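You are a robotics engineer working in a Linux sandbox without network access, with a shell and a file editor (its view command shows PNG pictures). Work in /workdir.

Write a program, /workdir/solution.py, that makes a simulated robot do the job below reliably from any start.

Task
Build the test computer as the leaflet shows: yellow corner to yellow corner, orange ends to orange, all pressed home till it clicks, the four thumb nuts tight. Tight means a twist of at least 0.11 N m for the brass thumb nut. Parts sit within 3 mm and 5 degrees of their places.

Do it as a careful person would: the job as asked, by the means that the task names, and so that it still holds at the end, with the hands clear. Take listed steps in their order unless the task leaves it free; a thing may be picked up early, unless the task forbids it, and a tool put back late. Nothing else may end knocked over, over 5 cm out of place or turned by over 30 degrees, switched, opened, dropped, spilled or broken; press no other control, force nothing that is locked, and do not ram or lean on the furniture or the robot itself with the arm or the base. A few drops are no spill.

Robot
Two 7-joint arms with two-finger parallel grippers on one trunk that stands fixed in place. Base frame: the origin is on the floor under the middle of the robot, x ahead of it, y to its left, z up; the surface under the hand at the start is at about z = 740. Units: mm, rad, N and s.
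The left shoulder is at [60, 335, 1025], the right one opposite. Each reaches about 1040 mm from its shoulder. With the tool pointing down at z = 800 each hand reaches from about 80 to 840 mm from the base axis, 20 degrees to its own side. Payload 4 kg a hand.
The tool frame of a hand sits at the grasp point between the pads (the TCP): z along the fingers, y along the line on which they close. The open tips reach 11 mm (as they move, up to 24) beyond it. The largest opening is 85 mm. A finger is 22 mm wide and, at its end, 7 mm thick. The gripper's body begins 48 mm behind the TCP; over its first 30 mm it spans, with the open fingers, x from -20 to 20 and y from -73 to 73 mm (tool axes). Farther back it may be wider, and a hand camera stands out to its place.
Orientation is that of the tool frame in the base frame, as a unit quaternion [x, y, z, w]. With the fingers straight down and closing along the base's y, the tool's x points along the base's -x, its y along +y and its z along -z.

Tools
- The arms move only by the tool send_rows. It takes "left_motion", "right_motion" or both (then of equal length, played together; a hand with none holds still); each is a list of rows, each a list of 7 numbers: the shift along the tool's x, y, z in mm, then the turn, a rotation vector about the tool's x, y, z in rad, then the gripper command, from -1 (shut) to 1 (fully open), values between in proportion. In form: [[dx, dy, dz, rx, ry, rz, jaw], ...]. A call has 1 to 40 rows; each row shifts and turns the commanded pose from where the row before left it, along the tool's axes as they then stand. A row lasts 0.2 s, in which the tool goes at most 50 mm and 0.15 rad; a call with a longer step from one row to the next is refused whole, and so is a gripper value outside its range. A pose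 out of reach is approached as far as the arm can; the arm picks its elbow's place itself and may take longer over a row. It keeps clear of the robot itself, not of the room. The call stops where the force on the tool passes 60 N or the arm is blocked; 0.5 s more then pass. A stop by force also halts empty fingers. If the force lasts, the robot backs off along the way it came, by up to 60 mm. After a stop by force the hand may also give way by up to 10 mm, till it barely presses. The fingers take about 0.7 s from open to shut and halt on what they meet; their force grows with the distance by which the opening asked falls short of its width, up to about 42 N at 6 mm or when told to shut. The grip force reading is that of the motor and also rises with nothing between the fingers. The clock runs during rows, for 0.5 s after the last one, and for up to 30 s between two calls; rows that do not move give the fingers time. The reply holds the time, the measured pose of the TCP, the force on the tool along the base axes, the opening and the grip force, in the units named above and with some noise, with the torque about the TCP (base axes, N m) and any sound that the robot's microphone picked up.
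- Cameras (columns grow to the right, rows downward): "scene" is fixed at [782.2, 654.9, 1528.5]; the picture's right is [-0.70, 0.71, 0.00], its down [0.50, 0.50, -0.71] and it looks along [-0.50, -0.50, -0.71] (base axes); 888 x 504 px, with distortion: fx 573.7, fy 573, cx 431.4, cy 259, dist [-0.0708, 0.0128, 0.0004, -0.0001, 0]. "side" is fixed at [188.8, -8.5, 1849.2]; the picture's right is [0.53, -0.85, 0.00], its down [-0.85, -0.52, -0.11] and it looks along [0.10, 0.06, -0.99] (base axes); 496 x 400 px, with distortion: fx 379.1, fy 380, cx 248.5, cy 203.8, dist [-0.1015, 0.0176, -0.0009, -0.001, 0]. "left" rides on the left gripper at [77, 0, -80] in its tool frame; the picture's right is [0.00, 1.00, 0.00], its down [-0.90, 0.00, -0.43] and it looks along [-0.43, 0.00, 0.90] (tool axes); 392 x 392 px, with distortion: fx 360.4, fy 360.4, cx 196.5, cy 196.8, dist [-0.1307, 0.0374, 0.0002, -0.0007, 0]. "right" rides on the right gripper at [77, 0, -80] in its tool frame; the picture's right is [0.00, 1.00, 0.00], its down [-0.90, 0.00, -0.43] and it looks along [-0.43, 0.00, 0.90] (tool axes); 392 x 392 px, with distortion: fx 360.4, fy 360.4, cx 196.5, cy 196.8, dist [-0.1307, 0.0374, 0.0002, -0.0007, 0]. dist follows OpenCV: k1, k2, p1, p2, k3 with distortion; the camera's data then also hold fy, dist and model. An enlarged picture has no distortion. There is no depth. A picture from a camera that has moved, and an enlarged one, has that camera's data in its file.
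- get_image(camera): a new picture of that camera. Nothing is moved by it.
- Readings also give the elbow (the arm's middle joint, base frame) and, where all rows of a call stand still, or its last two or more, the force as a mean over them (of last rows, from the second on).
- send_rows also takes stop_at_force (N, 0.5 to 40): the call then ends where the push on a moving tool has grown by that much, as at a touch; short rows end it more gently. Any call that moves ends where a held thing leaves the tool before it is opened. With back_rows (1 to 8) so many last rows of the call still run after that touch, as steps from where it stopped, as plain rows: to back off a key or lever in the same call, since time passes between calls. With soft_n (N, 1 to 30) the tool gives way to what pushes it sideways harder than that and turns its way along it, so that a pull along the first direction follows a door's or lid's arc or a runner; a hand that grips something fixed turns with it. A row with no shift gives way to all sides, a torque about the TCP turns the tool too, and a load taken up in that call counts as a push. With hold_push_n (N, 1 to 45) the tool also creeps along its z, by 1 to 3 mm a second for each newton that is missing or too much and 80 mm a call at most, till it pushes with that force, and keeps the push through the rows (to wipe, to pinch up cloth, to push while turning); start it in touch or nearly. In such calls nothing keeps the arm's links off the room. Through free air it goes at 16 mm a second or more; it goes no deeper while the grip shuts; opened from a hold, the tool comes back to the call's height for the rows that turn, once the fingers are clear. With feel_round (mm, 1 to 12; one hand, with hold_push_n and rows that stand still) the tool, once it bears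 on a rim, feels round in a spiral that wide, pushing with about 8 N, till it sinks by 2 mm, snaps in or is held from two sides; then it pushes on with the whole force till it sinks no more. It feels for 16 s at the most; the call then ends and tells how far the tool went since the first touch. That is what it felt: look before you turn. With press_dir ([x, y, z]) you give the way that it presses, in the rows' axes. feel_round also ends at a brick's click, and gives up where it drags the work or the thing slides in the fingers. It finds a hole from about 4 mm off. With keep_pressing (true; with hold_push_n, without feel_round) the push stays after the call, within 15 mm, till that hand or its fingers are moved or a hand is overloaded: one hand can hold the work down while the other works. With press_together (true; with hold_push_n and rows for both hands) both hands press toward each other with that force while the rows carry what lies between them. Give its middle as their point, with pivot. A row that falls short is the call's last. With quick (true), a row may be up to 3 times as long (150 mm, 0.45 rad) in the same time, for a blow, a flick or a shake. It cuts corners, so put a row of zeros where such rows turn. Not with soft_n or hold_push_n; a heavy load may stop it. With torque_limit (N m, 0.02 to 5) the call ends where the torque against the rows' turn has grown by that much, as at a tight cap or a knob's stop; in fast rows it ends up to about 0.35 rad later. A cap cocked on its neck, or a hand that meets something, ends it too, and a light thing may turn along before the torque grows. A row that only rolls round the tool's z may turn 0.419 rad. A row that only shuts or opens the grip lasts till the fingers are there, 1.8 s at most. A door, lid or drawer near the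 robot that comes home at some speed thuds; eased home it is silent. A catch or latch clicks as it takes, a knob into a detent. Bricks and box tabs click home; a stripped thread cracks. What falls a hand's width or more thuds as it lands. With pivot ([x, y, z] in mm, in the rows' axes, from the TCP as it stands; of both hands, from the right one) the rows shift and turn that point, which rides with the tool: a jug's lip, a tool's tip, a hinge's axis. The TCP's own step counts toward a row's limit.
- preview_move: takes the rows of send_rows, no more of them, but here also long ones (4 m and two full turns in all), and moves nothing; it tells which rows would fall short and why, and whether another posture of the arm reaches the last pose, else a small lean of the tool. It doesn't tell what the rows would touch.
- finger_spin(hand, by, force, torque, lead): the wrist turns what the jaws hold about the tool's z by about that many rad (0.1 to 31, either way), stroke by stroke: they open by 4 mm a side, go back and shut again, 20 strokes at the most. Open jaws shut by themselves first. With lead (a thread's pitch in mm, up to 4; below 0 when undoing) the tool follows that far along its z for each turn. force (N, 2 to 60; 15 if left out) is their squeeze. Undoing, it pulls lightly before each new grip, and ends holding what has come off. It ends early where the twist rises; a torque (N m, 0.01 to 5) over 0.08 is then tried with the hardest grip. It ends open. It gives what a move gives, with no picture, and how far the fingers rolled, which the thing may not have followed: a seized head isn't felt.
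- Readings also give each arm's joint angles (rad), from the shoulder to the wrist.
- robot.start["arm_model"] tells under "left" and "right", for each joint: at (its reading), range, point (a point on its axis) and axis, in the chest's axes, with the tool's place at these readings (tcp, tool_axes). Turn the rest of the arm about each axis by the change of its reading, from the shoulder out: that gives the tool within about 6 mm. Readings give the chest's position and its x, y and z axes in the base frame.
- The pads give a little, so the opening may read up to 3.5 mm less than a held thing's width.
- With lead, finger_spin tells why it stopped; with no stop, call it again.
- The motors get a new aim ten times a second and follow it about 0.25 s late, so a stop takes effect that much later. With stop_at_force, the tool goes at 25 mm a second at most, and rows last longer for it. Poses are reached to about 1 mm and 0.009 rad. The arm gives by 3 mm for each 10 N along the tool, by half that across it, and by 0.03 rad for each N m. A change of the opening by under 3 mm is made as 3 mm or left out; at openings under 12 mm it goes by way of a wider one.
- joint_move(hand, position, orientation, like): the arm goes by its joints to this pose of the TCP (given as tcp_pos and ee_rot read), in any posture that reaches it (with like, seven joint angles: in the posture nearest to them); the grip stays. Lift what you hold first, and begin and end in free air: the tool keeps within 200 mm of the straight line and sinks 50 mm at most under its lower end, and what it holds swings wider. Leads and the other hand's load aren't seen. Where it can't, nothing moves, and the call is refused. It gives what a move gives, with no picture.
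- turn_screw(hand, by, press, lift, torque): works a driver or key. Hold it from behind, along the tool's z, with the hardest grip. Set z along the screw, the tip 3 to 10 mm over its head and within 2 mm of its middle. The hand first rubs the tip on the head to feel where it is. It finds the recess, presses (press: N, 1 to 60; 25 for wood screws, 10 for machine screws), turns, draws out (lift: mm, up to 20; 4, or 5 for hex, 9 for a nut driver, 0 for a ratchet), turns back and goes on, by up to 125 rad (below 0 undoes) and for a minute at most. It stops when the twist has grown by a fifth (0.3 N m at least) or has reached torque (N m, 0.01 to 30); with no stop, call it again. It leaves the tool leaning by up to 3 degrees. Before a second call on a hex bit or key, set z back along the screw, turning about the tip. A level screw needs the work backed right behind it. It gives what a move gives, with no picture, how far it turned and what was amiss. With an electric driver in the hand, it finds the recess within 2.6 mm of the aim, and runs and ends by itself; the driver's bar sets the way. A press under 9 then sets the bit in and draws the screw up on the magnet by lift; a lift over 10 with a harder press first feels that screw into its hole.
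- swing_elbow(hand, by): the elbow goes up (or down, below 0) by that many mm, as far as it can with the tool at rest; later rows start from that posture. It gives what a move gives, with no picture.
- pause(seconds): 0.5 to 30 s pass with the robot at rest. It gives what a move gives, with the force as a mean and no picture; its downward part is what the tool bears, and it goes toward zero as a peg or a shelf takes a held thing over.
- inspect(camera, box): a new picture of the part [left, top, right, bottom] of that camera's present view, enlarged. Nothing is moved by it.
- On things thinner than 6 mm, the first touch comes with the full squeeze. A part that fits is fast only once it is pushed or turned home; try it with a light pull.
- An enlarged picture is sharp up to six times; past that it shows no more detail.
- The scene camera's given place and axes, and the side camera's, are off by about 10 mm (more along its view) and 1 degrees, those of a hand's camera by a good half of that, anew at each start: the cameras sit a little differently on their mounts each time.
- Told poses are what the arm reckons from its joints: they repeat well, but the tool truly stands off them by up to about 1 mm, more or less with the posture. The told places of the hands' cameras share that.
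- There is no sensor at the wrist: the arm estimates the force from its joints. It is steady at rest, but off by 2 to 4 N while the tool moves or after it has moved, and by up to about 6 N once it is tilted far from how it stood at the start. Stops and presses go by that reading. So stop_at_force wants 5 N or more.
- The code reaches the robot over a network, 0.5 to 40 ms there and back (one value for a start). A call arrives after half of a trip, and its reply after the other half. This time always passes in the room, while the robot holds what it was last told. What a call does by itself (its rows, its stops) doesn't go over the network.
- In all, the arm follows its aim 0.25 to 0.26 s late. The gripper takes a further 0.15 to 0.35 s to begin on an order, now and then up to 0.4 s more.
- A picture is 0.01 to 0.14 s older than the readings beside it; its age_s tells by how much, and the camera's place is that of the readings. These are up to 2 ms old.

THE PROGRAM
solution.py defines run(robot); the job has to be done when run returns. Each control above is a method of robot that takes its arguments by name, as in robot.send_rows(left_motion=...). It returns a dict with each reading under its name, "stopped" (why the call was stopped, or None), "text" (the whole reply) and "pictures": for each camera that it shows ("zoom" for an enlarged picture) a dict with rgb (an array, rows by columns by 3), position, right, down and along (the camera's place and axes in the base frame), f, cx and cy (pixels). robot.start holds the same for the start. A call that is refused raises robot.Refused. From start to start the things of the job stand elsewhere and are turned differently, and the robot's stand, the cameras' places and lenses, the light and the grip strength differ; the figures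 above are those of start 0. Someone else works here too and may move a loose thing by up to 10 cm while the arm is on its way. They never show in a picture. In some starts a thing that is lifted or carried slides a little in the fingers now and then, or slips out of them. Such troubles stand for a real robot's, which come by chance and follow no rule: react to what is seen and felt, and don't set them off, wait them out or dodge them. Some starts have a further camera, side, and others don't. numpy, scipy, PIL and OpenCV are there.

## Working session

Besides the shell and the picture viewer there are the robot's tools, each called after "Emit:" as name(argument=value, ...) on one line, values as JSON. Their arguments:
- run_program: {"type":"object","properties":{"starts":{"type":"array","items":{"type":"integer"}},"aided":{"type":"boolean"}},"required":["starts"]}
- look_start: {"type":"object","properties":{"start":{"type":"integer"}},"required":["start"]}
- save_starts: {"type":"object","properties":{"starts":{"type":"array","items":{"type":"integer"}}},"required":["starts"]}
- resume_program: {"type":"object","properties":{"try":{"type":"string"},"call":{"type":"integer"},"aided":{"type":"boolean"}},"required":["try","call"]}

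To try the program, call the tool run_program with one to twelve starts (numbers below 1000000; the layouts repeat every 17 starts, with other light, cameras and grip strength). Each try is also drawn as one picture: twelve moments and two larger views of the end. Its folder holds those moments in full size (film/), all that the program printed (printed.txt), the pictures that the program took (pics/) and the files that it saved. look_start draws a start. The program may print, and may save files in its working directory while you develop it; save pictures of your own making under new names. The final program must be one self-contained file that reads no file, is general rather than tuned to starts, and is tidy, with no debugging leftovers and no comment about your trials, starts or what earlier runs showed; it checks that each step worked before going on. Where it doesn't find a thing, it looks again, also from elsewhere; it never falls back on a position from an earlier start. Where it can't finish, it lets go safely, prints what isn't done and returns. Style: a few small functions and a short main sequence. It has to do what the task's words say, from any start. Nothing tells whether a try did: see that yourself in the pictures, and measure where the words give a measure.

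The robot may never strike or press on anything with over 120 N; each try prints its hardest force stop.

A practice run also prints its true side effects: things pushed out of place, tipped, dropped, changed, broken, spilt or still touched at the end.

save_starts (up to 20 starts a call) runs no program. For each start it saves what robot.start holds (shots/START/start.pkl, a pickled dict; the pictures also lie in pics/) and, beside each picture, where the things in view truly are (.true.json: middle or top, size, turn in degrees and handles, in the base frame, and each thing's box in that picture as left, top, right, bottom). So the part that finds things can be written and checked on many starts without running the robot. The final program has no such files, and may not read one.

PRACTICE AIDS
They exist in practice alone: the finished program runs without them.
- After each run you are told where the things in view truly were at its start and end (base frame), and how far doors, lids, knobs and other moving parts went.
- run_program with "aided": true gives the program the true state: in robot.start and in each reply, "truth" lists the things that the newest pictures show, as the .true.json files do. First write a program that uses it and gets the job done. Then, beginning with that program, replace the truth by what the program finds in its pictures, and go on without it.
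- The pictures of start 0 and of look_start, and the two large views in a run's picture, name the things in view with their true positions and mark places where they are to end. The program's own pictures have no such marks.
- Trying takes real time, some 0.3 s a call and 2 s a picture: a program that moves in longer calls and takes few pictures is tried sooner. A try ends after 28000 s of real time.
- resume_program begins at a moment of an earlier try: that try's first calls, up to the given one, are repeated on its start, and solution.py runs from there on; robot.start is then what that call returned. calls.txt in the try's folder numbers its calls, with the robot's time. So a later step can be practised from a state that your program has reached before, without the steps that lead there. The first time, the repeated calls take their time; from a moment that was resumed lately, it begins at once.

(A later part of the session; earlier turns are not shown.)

Emit:
run_program(starts=[2050,2051,2053,2054,2055,2057,2058,2061,2064,2066,2069,2073])

```text
start 2050: the program ran to its end; ended at 2849 s after 1654 calls; force stops 0; side effects: none; picture: runs/044_start2050/film.png
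truly, at the start (base frame, mm): green mainboard middle [458.0, 285.0, 782.0], turned -90.0 degrees; processor middle [340.0, -190.0, 767.0], turned -90.0 degrees; brass thumb nut middle [247.0, 390.0, 758.0], turned -48.0 degrees; brass thumb nut middle [336.0, 301.0, 758.0], turned 37.0 degrees; brass thumb nut middle [337.0, 384.0, 758.0], turned -83.0 degrees; brass thumb nut middle [247.0, 4.0, 758.0], turned -67.0 degrees; socket frame middle [336.0, -272.0, 764.0], turned -90.0 degrees; chipset heat sink middle [304.0, -397.0, 760.0], turned 176.0 degrees; wireless module middle [355.0, -415.0, 751.0], turned -91.0 degrees; security module middle [270.0, -245.0, 769.0], turned -90.0 degrees; beeper module middle [269.0, -131.0, 757.0], turned 39.0 degrees; boot stick middle [270.0, -355.0, 778.0], turned -90.0 degrees; white memory module middle [443.0, -336.0, 769.0], turned -90.0 degrees; white memory module middle [443.0, -384.0, 769.0], turned -90.0 degrees; tower cooler middle [453.0, -195.0, 808.0], turned -90.0 degrees; cooler fan middle [453.0, -278.0, 792.0], turned -90.0 degrees
truly, at the end (base frame, mm): green mainboard middle [397.0, 15.0, 794.0], turned -91.0 degrees; processor middle [375.0, 10.0, 784.0], turned -91.0 degrees; brass thumb nut middle [476.0, -102.0, 866.0], turned -122.0 degrees; brass thumb nut middle [485.0, 110.0, 786.0], turned -49.0 degrees; brass thumb nut middle [313.0, 113.0, 786.0], turned -128.0 degrees; brass thumb nut middle [448.0, -81.0, 786.0], turned -8.0 degrees; socket frame middle [375.0, 10.0, 782.0], turned 89.0 degrees; chipset heat sink middle [444.0, 29.0, 788.0], turned -91.0 degrees; wireless module middle [436.0, -47.0, 796.0], turned -91.0 degrees; security module middle [444.0, -10.0, 793.0],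 turned 89.0 degrees; beeper module middle [481.0, 80.0, 790.0], turned -91.0 degrees; boot stick middle [314.0, 37.0, 802.0], turned -91.0 degrees; white memory module middle [393.0, 79.0, 797.0], turned -91.0 degrees; white memory module middle [394.0, 98.0, 798.0], turned -91.0 degrees; tower cooler middle [375.0, 25.0, 836.0], turned -91.0 degrees; cooler fan middle [375.0, 44.0, 854.0], turned -91.0 degrees
Attempt 1: the memory module has left the fingers.
Attempt 2: the memory module is not in its place.
Attempt 1: the video card has left the fingers.
Attempt 1: the thumb nut has left the fingers.
Attempt 2: the thumb nut does not go into its place.
The computer is built.

start 2051: the program ran to its end; ended at 2235 s after 1283 calls; force stops 0; side effects: none; picture: runs/044_start2051/film.png
truly, at the start (base frame, mm): green mainboard middle [458.0, 385.0, 782.0], turned -90.0 degrees; processor middle [340.0, -90.0, 767.0], turned -90.0 degrees; brass thumb nut middle [323.0, 398.0, 758.0], turned 36.0 degrees; brass thumb nut middle [254.0, 445.0, 758.0], turned -72.0 degrees; brass thumb nut middle [291.0, 497.0, 758.0], turned -174.0 degrees; brass thumb nut middle [258.0, 325.0, 758.0], turned 102.0 degrees; socket frame middle [336.0, -172.0, 764.0], turned -90.0 degrees; chipset heat sink middle [267.0, -290.0, 760.0], turned -2.0 degrees; wireless module middle [229.0, -161.0, 752.0], turned 41.0 degrees; security module middle [270.0, -145.0, 769.0], turned -90.0 degrees; beeper module middle [295.0, -227.0, 757.0], turned -65.0 degrees; boot stick middle [270.0, -255.0, 778.0], turned -90.0 degrees; white memory module middle [443.0, -236.0, 769.0], turned -90.0 degrees; white memory module middle [443.0, -284.0, 769.0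], turned -90.0 degrees; tower cooler middle [453.0, -95.0, 808.0], turned -90.0 degrees; cooler fan middle [453.0, -178.0, 792.0], turned -90.0 degrees
truly, at the end (base frame, mm): green mainboard middle [399.0, 117.0, 794.0], turned -90.0 degrees; processor middle [376.0, 111.0, 784.0], turned -90.0 degrees; brass thumb nut middle [479.0, 1.0, 866.0], turned 39.0 degrees; brass thumb nut middle [484.0, 213.0, 786.0], turned 172.0 degrees; brass thumb nut middle [312.0, 213.0, 786.0], turned 167.0 degrees; socket frame middle [377.0, 112.0, 782.0], turned 90.0 degrees; chipset heat sink middle [446.0, 132.0, 788.0], turned -90.0 degrees; wireless module middle [439.0, 55.0, 796.0], turned -91.0 degrees; security module middle [446.0, 92.0, 793.0], turned -90.0 degrees; beeper module middle [482.0, 183.0, 790.0], turned -90.0 degrees; boot stick middle [315.0, 137.0, 802.0], turned -90.0 degrees; white memory module middle [394.0, 180.0, 798.0], turned -90.0 degrees; white memory module middle [394.0, 199.0, 797.0], turned -90.0 degrees; tower cooler middle [377.0, 126.0, 836.0], turned -90.0 degrees; cooler fan middle [377.0, 145.0, 854.0], turned -90.0 degrees; small video card middle [480.0, 78.0, 820.0], turned -90.0 degrees
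Attempt 1: the security module is not in its place.
The computer is built.

start 2053: the program ran to its end; ended at 1941 s after 1069 calls; force stops 0; side effects: none; picture: runs/044_start2053/film.png
truly, at the start (base frame, mm): green mainboard middle [458.0, 285.0, 782.0], turned -90.0 degrees; processor middle [340.0, -190.0, 767.0], turned -90.0 degrees; brass thumb nut middle [256.0, 276.0, 758.0], turned 178.0 degrees; brass thumb nut middle [297.0, 281.0, 758.0], turned -134.0 degrees; brass thumb nut middle [240.0, 366.0, 758.0], turned 1.0 degrees; brass thumb nut middle [268.0, 132.0, 758.0], turned 78.0 degrees; socket frame middle [336.0, -272.0, 764.0], turned -90.0 degrees; chipset heat sink middle [336.0, -355.0, 765.0], turned -90.0 degrees; wireless module middle [226.0, -407.0, 752.0], turned -122.0 degrees; security module middle [270.0, -245.0, 769.0], turned -90.0 degrees; beeper module middle [258.0, -422.0, 745.0], turned -91.0 degrees; boot stick middle [270.0, -355.0, 778.0], turned -90.0 degrees; white memory module middle [443.0, -336.0, 769.0], turned -90.0 degrees; white memory module middle [443.0, -384.0, 769.0], turned -90.0 degrees; tower cooler middle [453.0, -195.0, 808.0], turned -90.0 degrees; cooler fan middle [453.0, -278.0, 792.0], turned -90.0 degrees
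truly, at the end (base frame, mm): green mainboard middle [397.0, 16.0, 794.0], turned -90.0 degrees; processor middle [375.0, 11.0, 784.0], turned -90.0 degrees; brass thumb nut middle [483.0, 113.0, 786.0], turned 64.0 degrees; brass thumb nut middle [311.0, 112.0, 786.0], turned 77.0 degrees; brass thumb nut middle [479.0, -99.0, 866.0], turned 95.0 degrees; brass thumb nut middle [450.0, -80.0, 786.0], turned 36.0 degrees; socket frame middle [375.0, 11.0, 782.0], turned 90.0 degrees; chipset heat sink middle [444.0, 31.0, 788.0], turned -90.0 degrees; wireless module middle [437.0, -46.0, 796.0], turned 91.0 degrees; security module middle [444.0, -9.0, 793.0], turned -90.0 degrees; beeper module middle [480.0, 82.0, 790.0], turned 90.0 degrees; boot stick middle [313.0, 36.0, 802.0], turned -90.0 degrees; white memory module middle [393.0, 79.0, 798.0], turned -90.0 degrees; white memory module middle [393.0, 98.0, 798.0], turned -90.0 degrees; tower cooler middle [375.0, 25.0, 836.0], turned -90.0 degrees; cooler fan middle [376.0, 44.0, 854.0], turned -90.0 degrees
The computer is built.

start 2054: the program ran to its end; ended at 2646 s after 1480 calls; force stops 0; side effects: none; picture: runs/044_start2054/film.png
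truly, at the start (base frame, mm): green mainboard middle [458.0, 285.0, 782.0], turned -90.0 degrees; processor middle [340.0, -190.0, 767.0], turned -90.0 degrees; brass thumb nut middle [334.0, 353.0, 758.0], turned 147.0 degrees; brass thumb nut middle [265.0, 266.0, 758.0], turned -137.0 degrees; brass thumb nut middle [241.0, 409.0, 758.0], turned 124.0 degrees; brass thumb nut middle [258.0, 92.0, 758.0], turned -23.0 degrees; socket frame middle [336.0, -272.0, 764.0], turned -90.0 degrees; chipset heat sink middle [336.0, -355.0, 765.0], turned -90.0 degrees; wireless module middle [253.0, -145.0, 755.0], turned 117.0 degrees; security module middle [270.0, -245.0, 769.0], turned -90.0 degrees; beeper module middle [229.0, -108.0, 746.0], turned -100.0 degrees; boot stick middle [270.0, -355.0, 778.0], turned -90.0 degrees; white memory module middle [443.0, -336.0, 769.0], turned -90.0 degrees; white memory module middle [443.0, -384.0, 769.0], turned -90.0 degrees; tower cooler middle [453.0, -195.0, 808.0], turned -90.0 degrees; cooler fan middle [453.0, -278.0, 792.0], turned -90.0 degrees
truly, at the end (base frame, mm): green mainboard middle [398.0, 17.0, 794.0], turned -90.0 degrees; processor middle [375.0, 13.0, 784.0], turned -90.0 degrees; brass thumb nut middle [312.0, 113.0, 786.0], turned 103.0 degrees; brass thumb nut middle [484.0, 114.0, 786.0], turned 80.0 degrees; brass thumb nut middle [479.0, -98.0, 866.0], turned -120.0 degrees; brass thumb nut middle [450.0, -79.0, 786.0], turned -80.0 degrees; socket frame middle [376.0, 12.0, 782.0], turned 90.0 degrees; chipset heat sink middle [445.0, 33.0, 788.0], turned -90.0 degrees; wireless module middle [438.0, -45.0, 796.0], turned -90.0 degrees; beeper module middle [481.0, 84.0, 790.0],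 turned -90.0 degrees; boot stick middle [314.0, 38.0, 802.0], turned -91.0 degrees; white memory module middle [393.0, 81.0, 798.0], turned -90.0 degrees; white memory module middle [393.0, 100.0, 798.0], turned -90.0 degrees; tower cooler middle [376.0, 27.0, 836.0], turned -90.0 degrees; cooler fan middle [376.0, 46.0, 854.0], turned -90.0 degrees; small video card middle [479.0, -21.0, 820.0], turned -90.0 degrees
Attempt 1: the mainboard has left the fingers.
Attempt 1: the socket frame has left the fingers.
Attempt 2: the socket frame is not in its place.
Attempt 3: the socket frame did not click.
The computer is built.

start 2055: the program ran to its end; ended at 1412 s after 877 calls; force stops 0; side effects: none; picture: runs/044_start2055/film.png
truly, at the start (base frame, mm): green mainboard middle [458.0, 235.0, 782.0], turned -90.0 degrees; processor middle [340.0, -240.0, 767.0], turned -90.0 degrees; brass thumb nut middle [241.0, 202.0, 758.0], turned -144.0 degrees; brass thumb nut middle [289.0, 294.0, 758.0], turned 38.0 degrees; brass thumb nut middle [333.0, 272.0, 758.0], turned 108.0 degrees; brass thumb nut middle [240.0, 52.0, 758.0], turned 30.0 degrees; socket frame middle [336.0, -322.0, 764.0], turned -90.0 degrees; chipset heat sink middle [324.0, -457.0, 756.0], turned 94.0 degrees; wireless module middle [231.0, -248.0, 752.0], turned 28.0 degrees; security module middle [270.0, -295.0, 769.0], turned -90.0 degrees; beeper module middle [373.0, -489.0, 746.0], turned 111.0 degrees; boot stick middle [270.0, -405.0, 778.0], turned -90.0 degrees; white memory module middle [443.0, -386.0, 769.0], turned -90.0 degrees; white memory module middle [443.0, -434.0, 769.0], turned -90.0 degrees; tower cooler middle [452.0, -241.0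, 785.0], turned -108.0 degrees; cooler fan middle [453.0, -328.0, 792.0], turned -90.0 degrees
truly, at the end (base frame, mm): green mainboard middle [397.0, -33.0, 794.0], turned -90.0 degrees; processor middle [376.0, -37.0, 784.0], turned -90.0 degrees; brass thumb nut middle [483.0, 64.0, 786.0], turned 170.0 degrees; brass thumb nut middle [311.0, 64.0, 786.0], turned 83.0 degrees; brass thumb nut middle [333.0, 272.0, 758.0], turned 108.0 degrees; brass thumb nut middle [450.0, -128.0, 786.0], turned 21.0 degrees; socket frame middle [375.0, -38.0, 782.0], turned -90.0 degrees; chipset heat sink middle [458.0, -300.0, 819.0], turned -80.0 degrees; wireless module middle [229.0, -249.0, 752.0], turned 25.0 degrees; security module middle [270.0, -295.0, 769.0], turned -90.0 degrees; beeper module middle [373.0, -489.0, 746.0], turned 111.0 degrees; boot stick middle [270.0, -405.0, 778.0], turned -90.0 degrees; white memory module middle [443.0, -386.0, 769.0], turned -90.0 degrees; white memory module middle [443.0, -434.0, 769.0], turned -90.0 degrees; tower cooler middle [448.0, -252.0, 788.0], turned -112.0 degrees; cooler fan middle [453.0, -337.0, 794.0], turned -90.0 degrees
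Attempt 1: the chipset heat sink has left the fingers.
Stopped: the chipset heat sink was not found. Not mounted: chipset heat sink, wireless module, security module, beeper module, boot stick, memory module, memory module, tower cooler, cooler fan, video card, thumb nut.

start 2057: the program ran to its end; ended at 2162 s after 1216 calls; force stops 0; side effects: none; picture: runs/044_start2057/film.png
truly, at the start (base frame, mm): green mainboard middle [458.0, 385.0, 782.0], turned -90.0 degrees; processor middle [340.0, -90.0, 767.0], turned -90.0 degrees; brass thumb nut middle [396.0, 513.0, 758.0], turned -24.0 degrees; brass thumb nut middle [254.0, 494.0, 758.0], turned 117.0 degrees; brass thumb nut middle [313.0, 381.0, 758.0], turned -80.0 degrees; brass thumb nut middle [263.0, 126.0, 758.0], turned 103.0 degrees; socket frame middle [336.0, -172.0, 764.0], turned -90.0 degrees; chipset heat sink middle [290.0, -301.0, 757.0], turned -140.0 degrees; wireless module middle [249.0, 22.0, 755.0], turned -122.0 degrees; security module middle [270.0, -145.0, 769.0], turned -90.0 degrees; beeper module middle [338.0, -299.0, 757.0], turned 58.0 degrees; boot stick middle [270.0, -255.0, 778.0], turned -90.0 degrees; white memory module middle [443.0, -236.0, 769.0], turned -90.0 degrees; white memory module middle [443.0, -284.0, 769.0], turned -90.0 degrees; tower cooler middle [453.0, -95.0, 808.0], turned -90.0 degrees; cooler fan middle [596.0, -191.0, 781.0], turned 178.0 degrees
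truly, at the end (base frame, mm): green mainboard middle [398.0, 117.0, 794.0], turned -90.0 degrees; processor middle [376.0, 112.0, 784.0], turned -91.0 degrees; brass thumb nut middle [479.0, 1.0, 866.0], turned -106.0 degrees; brass thumb nut middle [312.0, 213.0, 786.0], turned -91.0 degrees; brass thumb nut middle [484.0, 213.0, 786.0], turned -166.0 degrees; brass thumb nut middle [450.0, 21.0, 786.0], turned 68.0 degrees; socket frame middle [376.0, 112.0, 782.0], turned 90.0 degrees; chipset heat sink middle [445.0, 131.0, 788.0], turned 90.0 degrees; wireless module middle [438.0, 54.0, 796.0], turned 90.0 degrees; security module middle [445.0, 92.0, 793.0], turned -90.0 degrees; beeper module middle [482.0, 182.0, 790.0], turned -90.0 degrees; boot stick middle [314.0, 137.0, 802.0], turned -90.0 degrees; white memory module middle [394.0, 180.0, 797.0], turned -90.0 degrees; white memory module middle [394.0, 199.0, 798.0], turned -90.0 degrees; tower cooler middle [376.0, 126.0, 836.0], turned -90.0 degrees; cooler fan middle [376.0, 145.0, 854.0], turned -91.0 degrees
Attempt 1: out of the left arm's reach.
The computer is built.

start 2058: the program ran to its end; ended at 2198 s after 1193 calls; force stops 0; side effects: none; picture: runs/044_start2058/film.png
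truly, at the start (base frame, mm): green mainboard middle [458.0, 285.0, 782.0], turned -90.0 degrees; processor middle [340.0, -190.0, 767.0], turned -90.0 degrees; brass thumb nut middle [318.0, 377.0, 758.0], turned 158.0 degrees; brass thumb nut middle [280.0, 293.0, 758.0], turned -161.0 degrees; brass thumb nut middle [217.0, 295.0, 748.0], turned 90.0 degrees; brass thumb nut middle [252.0, 201.0, 758.0], turned -69.0 degrees; socket frame middle [336.0, -272.0, 764.0], turned -90.0 degrees; chipset heat sink middle [336.0, -355.0, 765.0], turned -90.0 degrees; wireless module middle [260.0, -126.0, 755.0], turned 142.0 degrees; security module middle [270.0, -245.0, 769.0], turned -90.0 degrees; beeper module middle [230.0, -220.0, 751.0], turned 147.0 degrees; boot stick middle [270.0, -355.0, 778.0], turned -90.0 degrees; white memory module middle [443.0, -336.0, 769.0], turned -90.0 degrees; white memory module middle [443.0, -384.0, 769.0], turned -90.0 degrees; tower cooler middle [517.0, -197.0, 792.0], turned 177.0 degrees; cooler fan middle [453.0, -278.0, 792.0], turned -90.0 degrees
truly, at the end (base frame, mm): green mainboard middle [398.0, 17.0, 794.0], turned -90.0 degrees; processor middle [376.0, 12.0, 784.0], turned -90.0 degrees; brass thumb nut middle [479.0, -99.0, 866.0], turned 163.0 degrees; brass thumb nut middle [484.0, 113.0, 786.0], turned -143.0 degrees; brass thumb nut middle [312.0, 113.0, 786.0], turned 7.0 degrees; brass thumb nut middle [450.0, -79.0, 786.0], turned -165.0 degrees; socket frame middle [376.0, 12.0, 782.0], turned 90.0 degrees; chipset heat sink middle [445.0, 32.0, 788.0], turned -90.0 degrees; wireless module middle [439.0, -44.0, 796.0], turned 91.0 degrees; security module middle [445.0, -8.0, 793.0],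 turned -90.0 degrees; beeper module middle [481.0, 84.0, 790.0], turned 90.0 degrees; boot stick middle [314.0, 37.0, 803.0], turned -89.0 degrees; white memory module middle [393.0, 81.0, 798.0], turned -90.0 degrees; white memory module middle [393.0, 100.0, 797.0], turned -90.0 degrees; tower cooler middle [376.0, 26.0, 836.0], turned -90.0 degrees; cooler fan middle [376.0, 45.0, 854.0], turned -90.0 degrees
Attempt 1: the beeper module is not where it was.
The computer is built.

start 2061: the program ran to its end; ended at 2382 s after 1318 calls; force stops 0; side effects: none; picture: runs/044_start2061/film.png
truly, at the start (base frame, mm): green mainboard middle [458.0, 235.0, 782.0], turned -90.0 degrees; processor middle [340.0, -240.0, 767.0], turned -90.0 degrees; brass thumb nut middle [229.0, 271.0, 747.0], turned -26.0 degrees; brass thumb nut middle [267.0, 240.0, 758.0], turned 163.0 degrees; brass thumb nut middle [328.0, 244.0, 758.0], turned -15.0 degrees; brass thumb nut middle [255.0, 142.0, 758.0], turned 139.0 degrees; socket frame middle [336.0, -322.0, 764.0], turned -90.0 degrees; chipset heat sink middle [307.0, -407.0, 761.0], turned -114.0 degrees; wireless module middle [247.0, -258.0, 755.0], turned 26.0 degrees; security module middle [270.0, -295.0, 769.0], turned -90.0 degrees; beeper module middle [292.0, -201.0, 757.0], turned 91.0 degrees; boot stick middle [270.0, -405.0, 778.0], turned -90.0 degrees; white memory module middle [443.0, -386.0, 769.0], turned -90.0 degrees; white memory module middle [443.0, -434.0, 769.0], turned -90.0 degrees; tower cooler middle [453.0, -245.0, 808.0], turned -90.0 degrees; cooler fan middle [453.0, -328.0, 792.0], turned -90.0 degrees
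truly, at the end (base frame, mm): green mainboard middle [398.0, -33.0, 794.0], turned -90.0 degrees; processor middle [377.0, -38.0, 784.0], turned -90.0 degrees; brass thumb nut middle [479.0, -149.0, 866.0], turned 75.0 degrees; brass thumb nut middle [484.0, 63.0, 786.0], turned 97.0 degrees; brass thumb nut middle [312.0, 63.0, 786.0], turned -125.0 degrees; brass thumb nut middle [450.0, -129.0, 786.0], turned 87.0 degrees; socket frame middle [376.0, -38.0, 782.0], turned -90.0 degrees; chipset heat sink middle [445.0, -18.0, 788.0], turned -90.0 degrees; wireless module middle [438.0, -94.0, 796.0], turned 90.0 degrees; security module middle [445.0, -57.0, 793.0], turned 90.0 degrees; beeper module middle [481.0, 33.0, 790.0], turned 90.0 degrees; boot stick middle [314.0, -12.0, 802.0], turned -91.0 degrees; white memory module middle [394.0, 31.0, 797.0], turned -90.0 degrees; white memory module middle [394.0, 50.0, 798.0], turned -90.0 degrees; tower cooler middle [376.0, -23.0, 836.0], turned -90.0 degrees; cooler fan middle [376.0, -5.0, 854.0], turned -90.0 degrees
Attempt 1: the fingers missed the thumb nut.
Attempt 1: the memory module has left the fingers.
Attempt 1: the thumb nut has left the fingers.
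The computer is built.

start 2064: the program ran to its end; ended at 2118 s after 1139 calls; force stops 0; side effects: none; picture: runs/044_start2064/film.png
truly, at the start (base frame, mm): green mainboard middle [458.0, 285.0, 782.0], turned -90.0 degrees; processor middle [340.0, -190.0, 767.0], turned -90.0 degrees; brass thumb nut middle [307.0, 391.0, 758.0], turned -117.0 degrees; brass thumb nut middle [256.0, 279.0, 758.0], turned -122.0 degrees; brass thumb nut middle [270.0, 414.0, 758.0], turned 170.0 degrees; brass thumb nut middle [298.0, 200.0, 758.0], turned -90.0 degrees; socket frame middle [336.0, -272.0, 764.0], turned -90.0 degrees; chipset heat sink middle [304.0, -356.0, 760.0], turned -108.0 degrees; wireless module middle [226.0, -142.0, 751.0], turned 117.0 degrees; security module middle [270.0, -245.0, 769.0], turned -90.0 degrees; beeper module middle [224.0, -302.0, 752.0], turned 177.0 degrees; boot stick middle [270.0, -355.0, 778.0], turned -90.0 degrees; white memory module middle [443.0, -336.0, 769.0], turned -90.0 degrees; white memory module middle [443.0, -384.0, 769.0], turned -90.0 degrees; tower cooler middle [453.0, -195.0, 808.0], turned -90.0 degrees; cooler fan middle [453.0, -278.0, 792.0], turned -90.0 degrees
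truly, at the end (base frame, mm): green mainboard middle [397.0, 17.0, 794.0], turned -90.0 degrees; processor middle [375.0, 12.0, 784.0], turned -90.0 degrees; brass thumb nut middle [311.0, 113.0, 786.0], turned -103.0 degrees; brass thumb nut middle [483.0, 113.0, 786.0], turned -87.0 degrees; brass thumb nut middle [479.0, -99.0, 866.0], turned -58.0 degrees; brass thumb nut middle [450.0, -79.0, 786.0], turned -112.0 degrees; socket frame middle [375.0, 12.0, 782.0], turned 90.0 degrees; chipset heat sink middle [444.0, 32.0, 788.0], turned -90.0 degrees; wireless module middle [437.0, -45.0, 796.0], turned 90.0 degrees; security module middle [444.0, -7.0, 793.0], turned 90.0 degrees; beeper module middle [480.0, 83.0, 790.0], turned -90.0 degrees; boot stick middle [313.0, 37.0, 802.0], turned -90.0 degrees; white memory module middle [392.0, 81.0, 797.0], turned -90.0 degrees; white memory module middle [392.0, 100.0, 798.0], turned -90.0 degrees; tower cooler middle [375.0, 27.0, 836.0], turned -90.0 degrees; cooler fan middle [375.0, 45.0, 854.0], turned -90.0 degrees
Attempt 1: the fingers missed the thumb nut.
The computer is built.

start 2066: the program ran to its end; ended at 3009 s after 1554 calls; force stops 0; side effects: none; picture: runs/044_start2066/film.png
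truly, at the start (base frame, mm): green mainboard middle [608.0, 35.0, 782.0], turned -90.0 degrees; processor middle [490.0, -440.0, 767.0], turned -90.0 degrees; brass thumb nut middle [462.0, 164.0, 758.0], turned 65.0 degrees; brass thumb nut middle [377.0, 46.0, 747.0], turned 59.0 degrees; brass thumb nut middle [405.0, 128.0, 758.0], turned -50.0 degrees; brass thumb nut middle [404.0, -47.0, 758.0], turned -55.0 degrees; socket frame middle [486.0, -522.0, 764.0], turned -90.0 degrees; chipset heat sink middle [384.0, -659.0, 754.0], turned -135.0 degrees; wireless module middle [385.0, -492.0, 754.0], turned -59.0 degrees; security module middle [420.0, -495.0, 769.0], turned -90.0 degrees; beeper module middle [445.0, -608.0, 757.0], turned -38.0 degrees; boot stick middle [420.0, -605.0, 778.0], turned -90.0 degrees; white memory module middle [593.0, -586.0, 769.0], turned -90.0 degrees; white memory module middle [593.0, -634.0, 769.0], turned -90.0 degrees; tower cooler middle [603.0, -445.0, 808.0], turned -90.0 degrees; cooler fan middle [603.0, -528.0, 792.0], turned -90.0 degrees
truly, at the end (base frame, mm): green mainboard middle [549.0, -233.0, 794.0], turned -90.0 degrees; processor middle [527.0, -238.0, 784.0], turned -90.0 degrees; brass thumb nut middle [629.0, -349.0, 866.0], turned 31.0 degrees; brass thumb nut middle [635.0, -137.0, 786.0], turned -91.0 degrees; brass thumb nut middle [463.0, -137.0, 786.0], turned -111.0 degrees; brass thumb nut middle [600.0, -329.0, 786.0], turned -79.0 degrees; socket frame middle [527.0, -238.0, 782.0], turned -90.0 degrees; chipset heat sink middle [596.0, -218.0, 788.0], turned -90.0 degrees; wireless module middle [589.0, -295.0, 796.0], turned 90.0 degrees; security module middle [596.0, -258.0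, 793.0], turned -90.0 degrees; beeper module middle [632.0, -167.0, 790.0], turned 90.0 degrees; boot stick middle [465.0, -213.0, 802.0], turned -90.0 degrees; white memory module middle [544.0, -169.0, 798.0], turned -90.0 degrees; white memory module middle [544.0, -150.0, 797.0], turned -90.0 degrees; tower cooler middle [527.0, -223.0, 836.0], turned -90.0 degrees; cooler fan middle [527.0, -205.0, 854.0], turned -90.0 degrees
Attempt 1: the memory module has left the fingers.
Attempt 1: the video card has left the fingers.
Attempt 2: the video card does not come to lie well.
Attempt 3: the fingers missed the video card.
Attempt 4: the fingers missed the video card.
Attempt 5: the fingers missed the video card.
The computer is built.

start 2069: the program ran to its end; ended at 1683 s after 1004 calls; force stops 0; side effects: none; picture: runs/044_start2069/film.png
truly, at the start (base frame, mm): green mainboard middle [608.0, -65.0, 782.0], turned -90.0 degrees; processor middle [490.0, -540.0, 767.0], turned -90.0 degrees; brass thumb nut middle [480.0, 59.0, 758.0], turned 20.0 degrees; brass thumb nut middle [410.0, -83.0, 758.0], turned 140.0 degrees; brass thumb nut middle [392.0, -40.0, 758.0], turned -27.0 degrees; brass thumb nut middle [700.0, -257.0, 758.0], turned 21.0 degrees; socket frame middle [486.0, -622.0, 764.0], turned -90.0 degrees; chipset heat sink middle [461.0, -764.0, 754.0], turned -112.0 degrees; wireless module middle [384.0, -497.0, 754.0], turned -59.0 degrees; security module middle [420.0, -595.0, 769.0], turned -90.0 degrees; beeper module middle [397.0, -769.0, 752.0], turned -74.0 degrees; boot stick middle [420.0, -705.0, 778.0], turned -90.0 degrees; white memory module middle [593.0, -686.0, 769.0], turned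 -90.0 degrees; white memory module middle [593.0, -734.0, 769.0], turned -90.0 degrees; tower cooler middle [603.0, -545.0, 808.0], turned -90.0 degrees; cooler fan middle [603.0, -628.0, 792.0], turned -90.0 degrees
truly, at the end (base frame, mm): green mainboard middle [548.0, -334.0, 794.0], turned -90.0 degrees; processor middle [526.0, -339.0, 784.0], turned -90.0 degrees; brass thumb nut middle [633.0, -238.0, 786.0], turned -41.0 degrees; brass thumb nut middle [600.0, -430.0, 786.0], turned 103.0 degrees; brass thumb nut middle [461.0, -238.0, 786.0], turned -132.0 degrees; brass thumb nut middle [700.0, -257.0, 758.0], turned 21.0 degrees; socket frame middle [526.0, -339.0, 782.0], turned 0.0 degrees; chipset heat sink middle [595.0, -319.0, 788.0], turned -90.0 degrees; wireless module middle [629.0, -125.0, 782.0], turned -80.0 degrees; security module middle [420.0, -595.0, 769.0], turned -90.0 degrees; beeper module middle [397.0, -769.0, 752.0], turned -74.0 degrees; boot stick middle [420.0, -705.0, 778.0], turned -90.0 degrees; white memory module middle [593.0, -686.0, 769.0], turned -90.0 degrees; white memory module middle [593.0, -734.0, 769.0], turned -90.0 degrees; tower cooler middle [603.0, -545.0, 808.0], turned -90.0 degrees; cooler fan middle [603.0, -628.0, 792.0], turned -90.0 degrees
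Attempt 1: the mainboard has left the fingers.
Attempt 1: the fingers missed the chipset heat sink.
Attempt 1: the wireless module has left the fingers.
Stopped: the wireless module was not found. Not mounted: wireless module, security module, beeper module, boot stick, memory module, memory module, tower cooler, cooler fan, video card, thumb nut.

start 2073: the program ran to its end; ended at 2408 s after 1429 calls; force stops 0; side effects: none; picture: runs/044_start2073/film.png
truly, at the start (base frame, mm): green mainboard middle [458.0, 185.0, 782.0], turned -90.0 degrees; processor middle [340.0, -290.0, 767.0], turned -90.0 degrees; brass thumb nut middle [317.0, 290.0, 758.0], turned -37.0 degrees; brass thumb nut middle [210.0, 212.0, 748.0], turned 91.0 degrees; brass thumb nut middle [342.0, 190.0, 758.0], turned 85.0 degrees; brass thumb nut middle [242.0, 54.0, 758.0], turned 148.0 degrees; socket frame middle [336.0, -372.0, 764.0], turned -90.0 degrees; chipset heat sink middle [226.0, -380.0, 751.0], turned -97.0 degrees; wireless module middle [219.0, -296.0, 744.0], turned 89.0 degrees; security module middle [270.0, -345.0, 769.0], turned -90.0 degrees; beeper module middle [249.0, -487.0, 757.0], turned -40.0 degrees; boot stick middle [270.0, -455.0, 778.0], turned -90.0 degrees; white memory module middle [443.0, -436.0, 769.0], turned -90.0 degrees; white memory module middle [443.0, -484.0, 769.0], turned -90.0 degrees; tower cooler middle [453.0, -295.0, 808.0], turned -90.0 degrees; cooler fan middle [453.0, -378.0, 792.0], turned -90.0 degrees
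truly, at the end (base frame, mm): green mainboard middle [399.0, -82.0, 794.0], turned -90.0 degrees; processor middle [377.0, -87.0, 784.0], turned -90.0 degrees; brass thumb nut middle [479.0, -198.0, 866.0], turned 78.0 degrees; brass thumb nut middle [312.0, 14.0, 786.0], turned 87.0 degrees; brass thumb nut middle [484.0, 14.0, 786.0], turned 20.0 degrees; brass thumb nut middle [450.0, -178.0, 786.0], turned 67.0 degrees; socket frame middle [377.0, -87.0, 782.0], turned -90.0 degrees; chipset heat sink middle [446.0, -67.0, 788.0], turned -90.0 degrees; wireless module middle [439.0, -144.0, 796.0], turned 91.0 degrees; security module middle [446.0, -107.0, 793.0], turned -90.0 degrees; beeper module middle [482.0, -16.0, 790.0], turned 90.0 degrees; boot stick middle [315.0, -62.0, 802.0], turned -90.0 degrees; white memory module middle [394.0, -19.0, 797.0], turned -90.0 degrees; white memory module middle [394.0, 0.0, 797.0], turned -90.0 degrees; tower cooler middle [377.0, -73.0, 836.0], turned -90.0 degrees; cooler fan middle [377.0, -54.0, 854.0], turned -90.0 degrees
Attempt 1: the fingers missed the processor.
Attempt 1: the fingers missed the chipset heat sink.
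Attempt 1: out of the right arm's reach.
Attempt 2: the beeper module is not in its place.
The computer is built.
```

```bash
cd /workdir; for s in 2055 2069; do grep -n pause runs/044_start$s/calls.txt; tail -1 runs/044_start$s/calls.txt; ls runs/044_start$s/film; done; cat w/sheet2.py; cat w/sheet.py; ls runs/044_start2069/pics | tail -4
```

```text
524:524 978.6 s pause
877 1412.1 s send_rows
00_0s.png
01_45s.png
02_108s.png
03_153s.png
04_216s.png
05_344s.png
06_484s.png
07_747s.png
08_880s.png
09_1029s.png
10_1265s.png
11_1412s.png
259:259 345.0 s pause
261:261 347.8 s pause
688:688 1296.8 s pause
1004 1682.8 s send_rows
00_0s.png
01_51s.png
02_87s.png
03_139s.png
04_240s.png
05_371s.png
06_544s.png
07_772s.png
08_962s.png
09_1185s.png
10_1384s.png
11_1683s.png
import sys,glob,re,cv2,numpy as np,os
# sheet2.py cols run:call:count ...  -> pictures taken after that call
cols=int(sys.argv[1]); s=1400//cols; ims=[]
for a in sys.argv[2:]:
    run,call,n,*step=a.split(':'); d=glob.glob('/workdir/runs/'+run)[0]
    calls=[int(l.split()[0]) for l in open(d+'/calls.txt') if l.split()[-1]=='inspect']
    fs=sorted(glob.glob(d+'/pics/*_zoom.png'),key=lambda f:int(os.path.basename(f).split('_')[0]))[-len(calls):]
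    for c,f in [(c,f) for c,f in zip(calls,fs) if c>=int(call)][::int(step[0]) if step else 1][:int(n)]:
        im=cv2.resize(cv2.imread(f),(s,s),interpolation=cv2.INTER_AREA); cv2.putText(im,'%s %d'%(run[-4:],c),(3,14),0,0.5,(0,255,255),1); ims.append(im)
while len(ims)%cols: ims.append(ims[0]*0)
cv2.imwrite('/workdir/w/a.png',np.vstack([np.hstack(ims[i:i+cols]) for i in range(0,len(ims),cols)]))
import sys,glob,re,cv2,numpy as np
d,lo,hi,cols=sys.argv[1],int(sys.argv[2]),int(sys.argv[3]),int(sys.argv[4])
fs=sorted([f for f in glob.glob(d+'/pics/*.png') if lo<=int(re.search(r'/(\d+)_',f.split('pics')[1])[1])<=hi],key=lambda f:int(re.search(r'/(\d+)_',f.split('pics')[1])[1]))
s=1400//cols; ims=[]
for f in fs[:cols*cols]:
    im=cv2.resize(cv2.imread(f),(s,s),interpolation=cv2.INTER_AREA); cv2.putText(im,f.split('/')[-1][:-9],(3,14),0,0.5,(0,255,255),1); ims.append(im)
while len(ims)%cols: ims.append(ims[0]*0)
cv2.imwrite('w/a.png',np.vstack([np.hstack(ims[i:i+cols]) for i in range(0,len(ims),cols)])); print(len(fs))
995_zoom.json
995_zoom.png
998_zoom.json
998_zoom.png
```

View /workdir/runs/044_start2055/film.png

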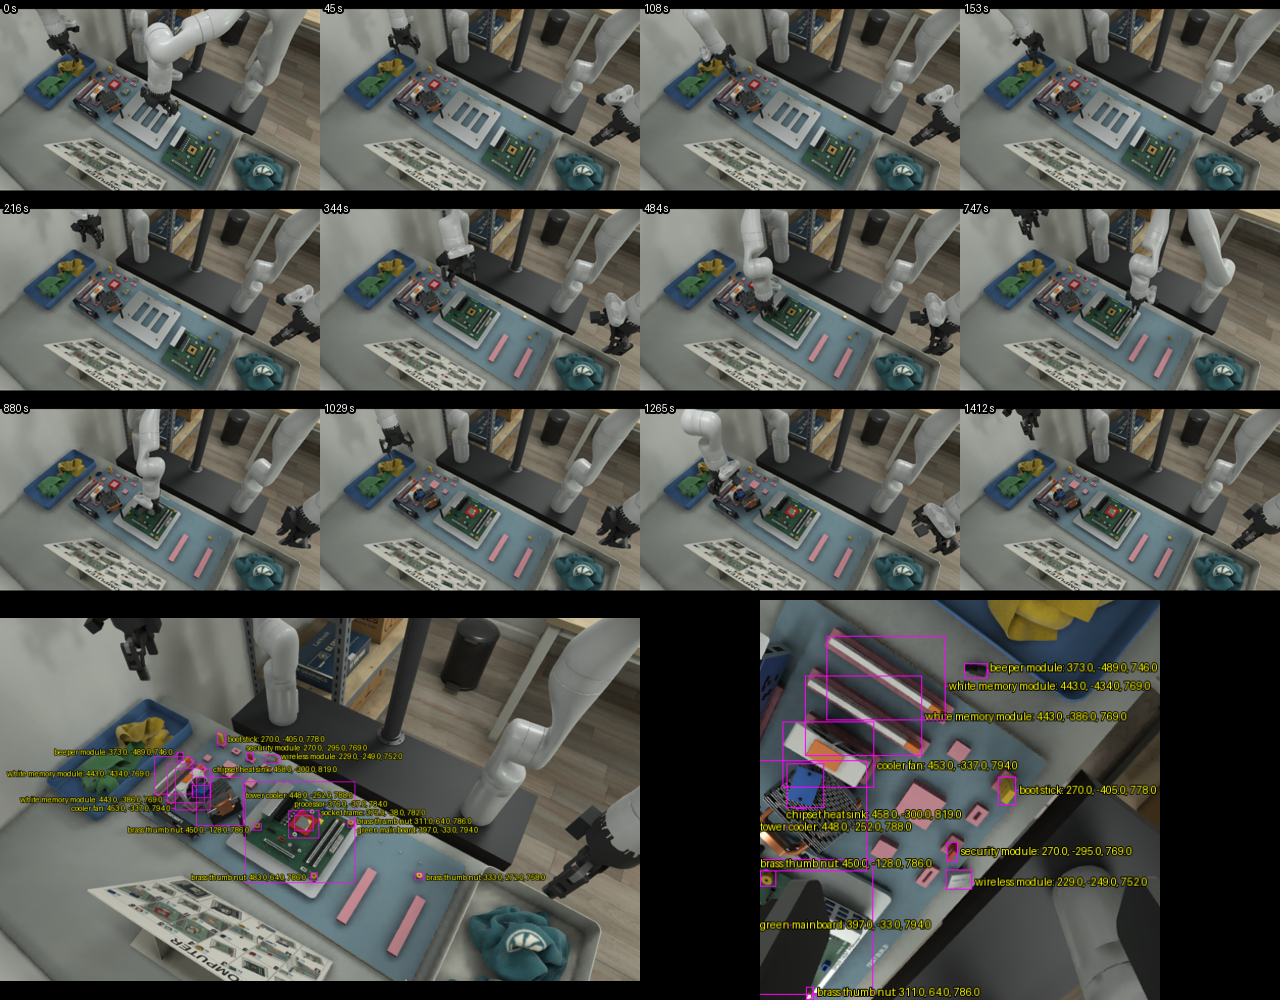

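View /workdir/runs/044_start2069/film.png

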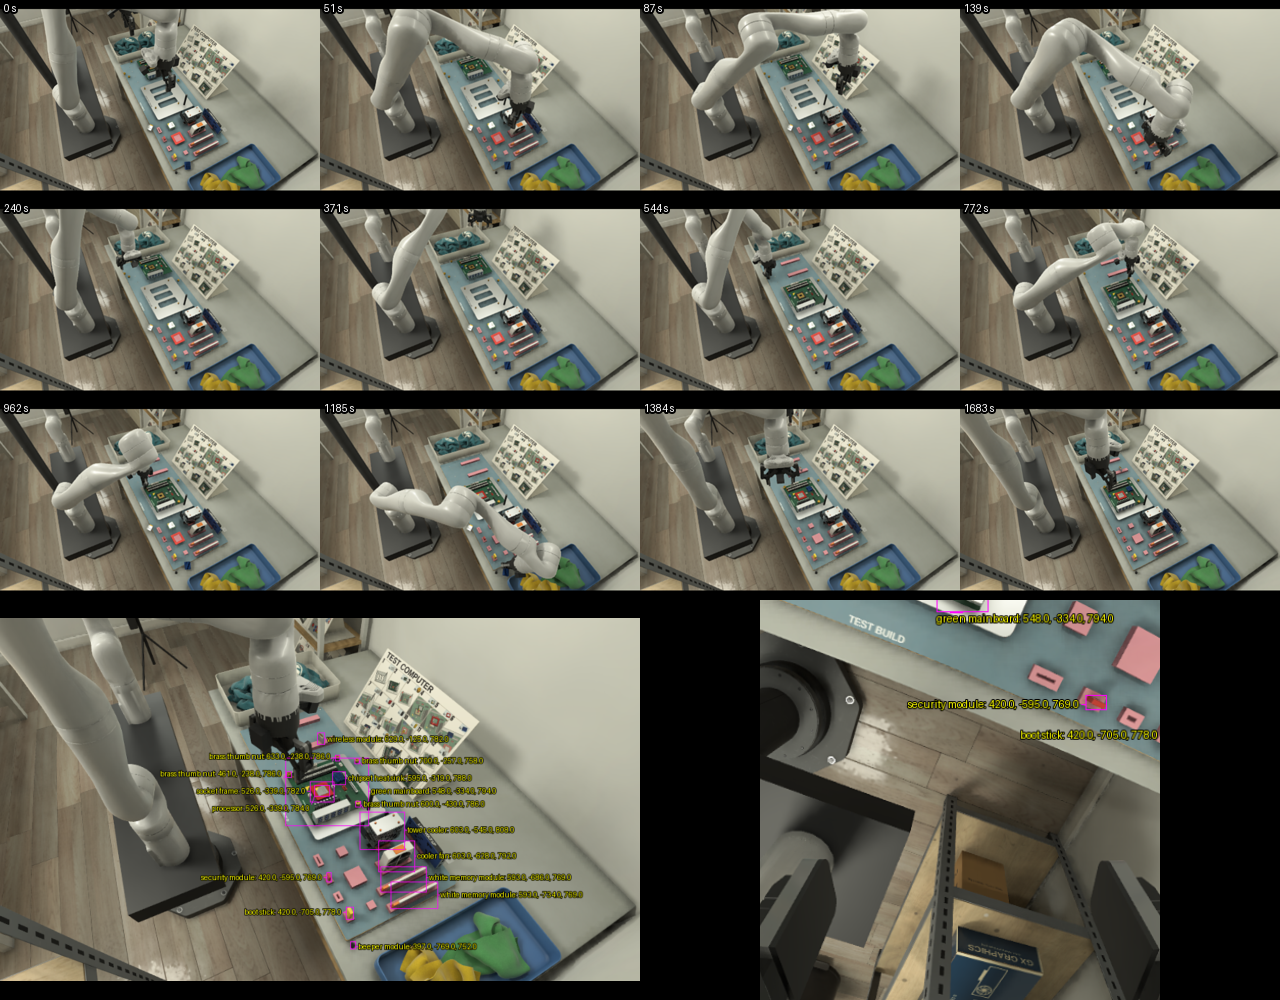

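```bash
cd /workdir; sed -n 505,530p runs/044_start2055/calls.txt | tr '\n' ';'; python3 w/sheet2.py 6 044_start2055:505:36; cp w/a.png w/b.png; echo; sed -n 660,692p runs/044_start2069/calls.txt | tr '\n' ';'; python3 w/sheet2.py 6 044_start2069:655:36
```

```text
505 948.1 s send_rows;506 948.2 s inspect;507 950.2 s send_rows;508 953.3 s send_rows;509 954.6 s swing_elbow;510 957.9 s send_rows;511 958.0 s inspect;512 959.3 s send_rows;513 960.2 s send_rows;514 961.1 s send_rows;515 964.2 s send_rows;516 965.1 s send_rows;517 966.5 s send_rows;518 968.2 s send_rows;519 969.1 s send_rows;520 970.2 s send_rows;521 971.8 s swing_elbow;522 975.5 s send_rows;523 976.6 s send_rows;524 978.6 s pause;525 980.4 s send_rows;526 982.9 s send_rows;527 982.9 s inspect;528 985.2 s send_rows;529 985.9 s send_rows;530 985.9 s inspect;
660 1243.0 s send_rows;661 1246.4 s send_rows;662 1248.2 s send_rows;663 1249.3 s send_rows;664 1250.8 s send_rows;665 1251.9 s send_rows;666 1253.2 s send_rows;667 1255.2 s send_rows;668 1257.5 s send_rows;669 1257.5 s inspect;670 1260.2 s send_rows;671 1261.0 s send_rows;672 1261.0 s inspect;673 1271.0 s send_rows;674 1274.6 s send_rows;675 1274.6 s inspect;676 1275.8 s send_rows;677 1276.7 s send_rows;678 1277.7 s send_rows;679 1280.6 s send_rows;680 1281.3 s send_rows;681 1282.8 s send_rows;682 1284.5 s send_rows;683 1285.6 s send_rows;684 1286.7 s send_rows;685 1287.9 s send_rows;686 1291.7 s send_rows;687 1294.8 s send_rows;688 1296.8 s pause;689 1299.9 s send_rows;690 1302.4 s send_rows;691 1302.5 s inspect;692 1304.8 s send_rows;
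```

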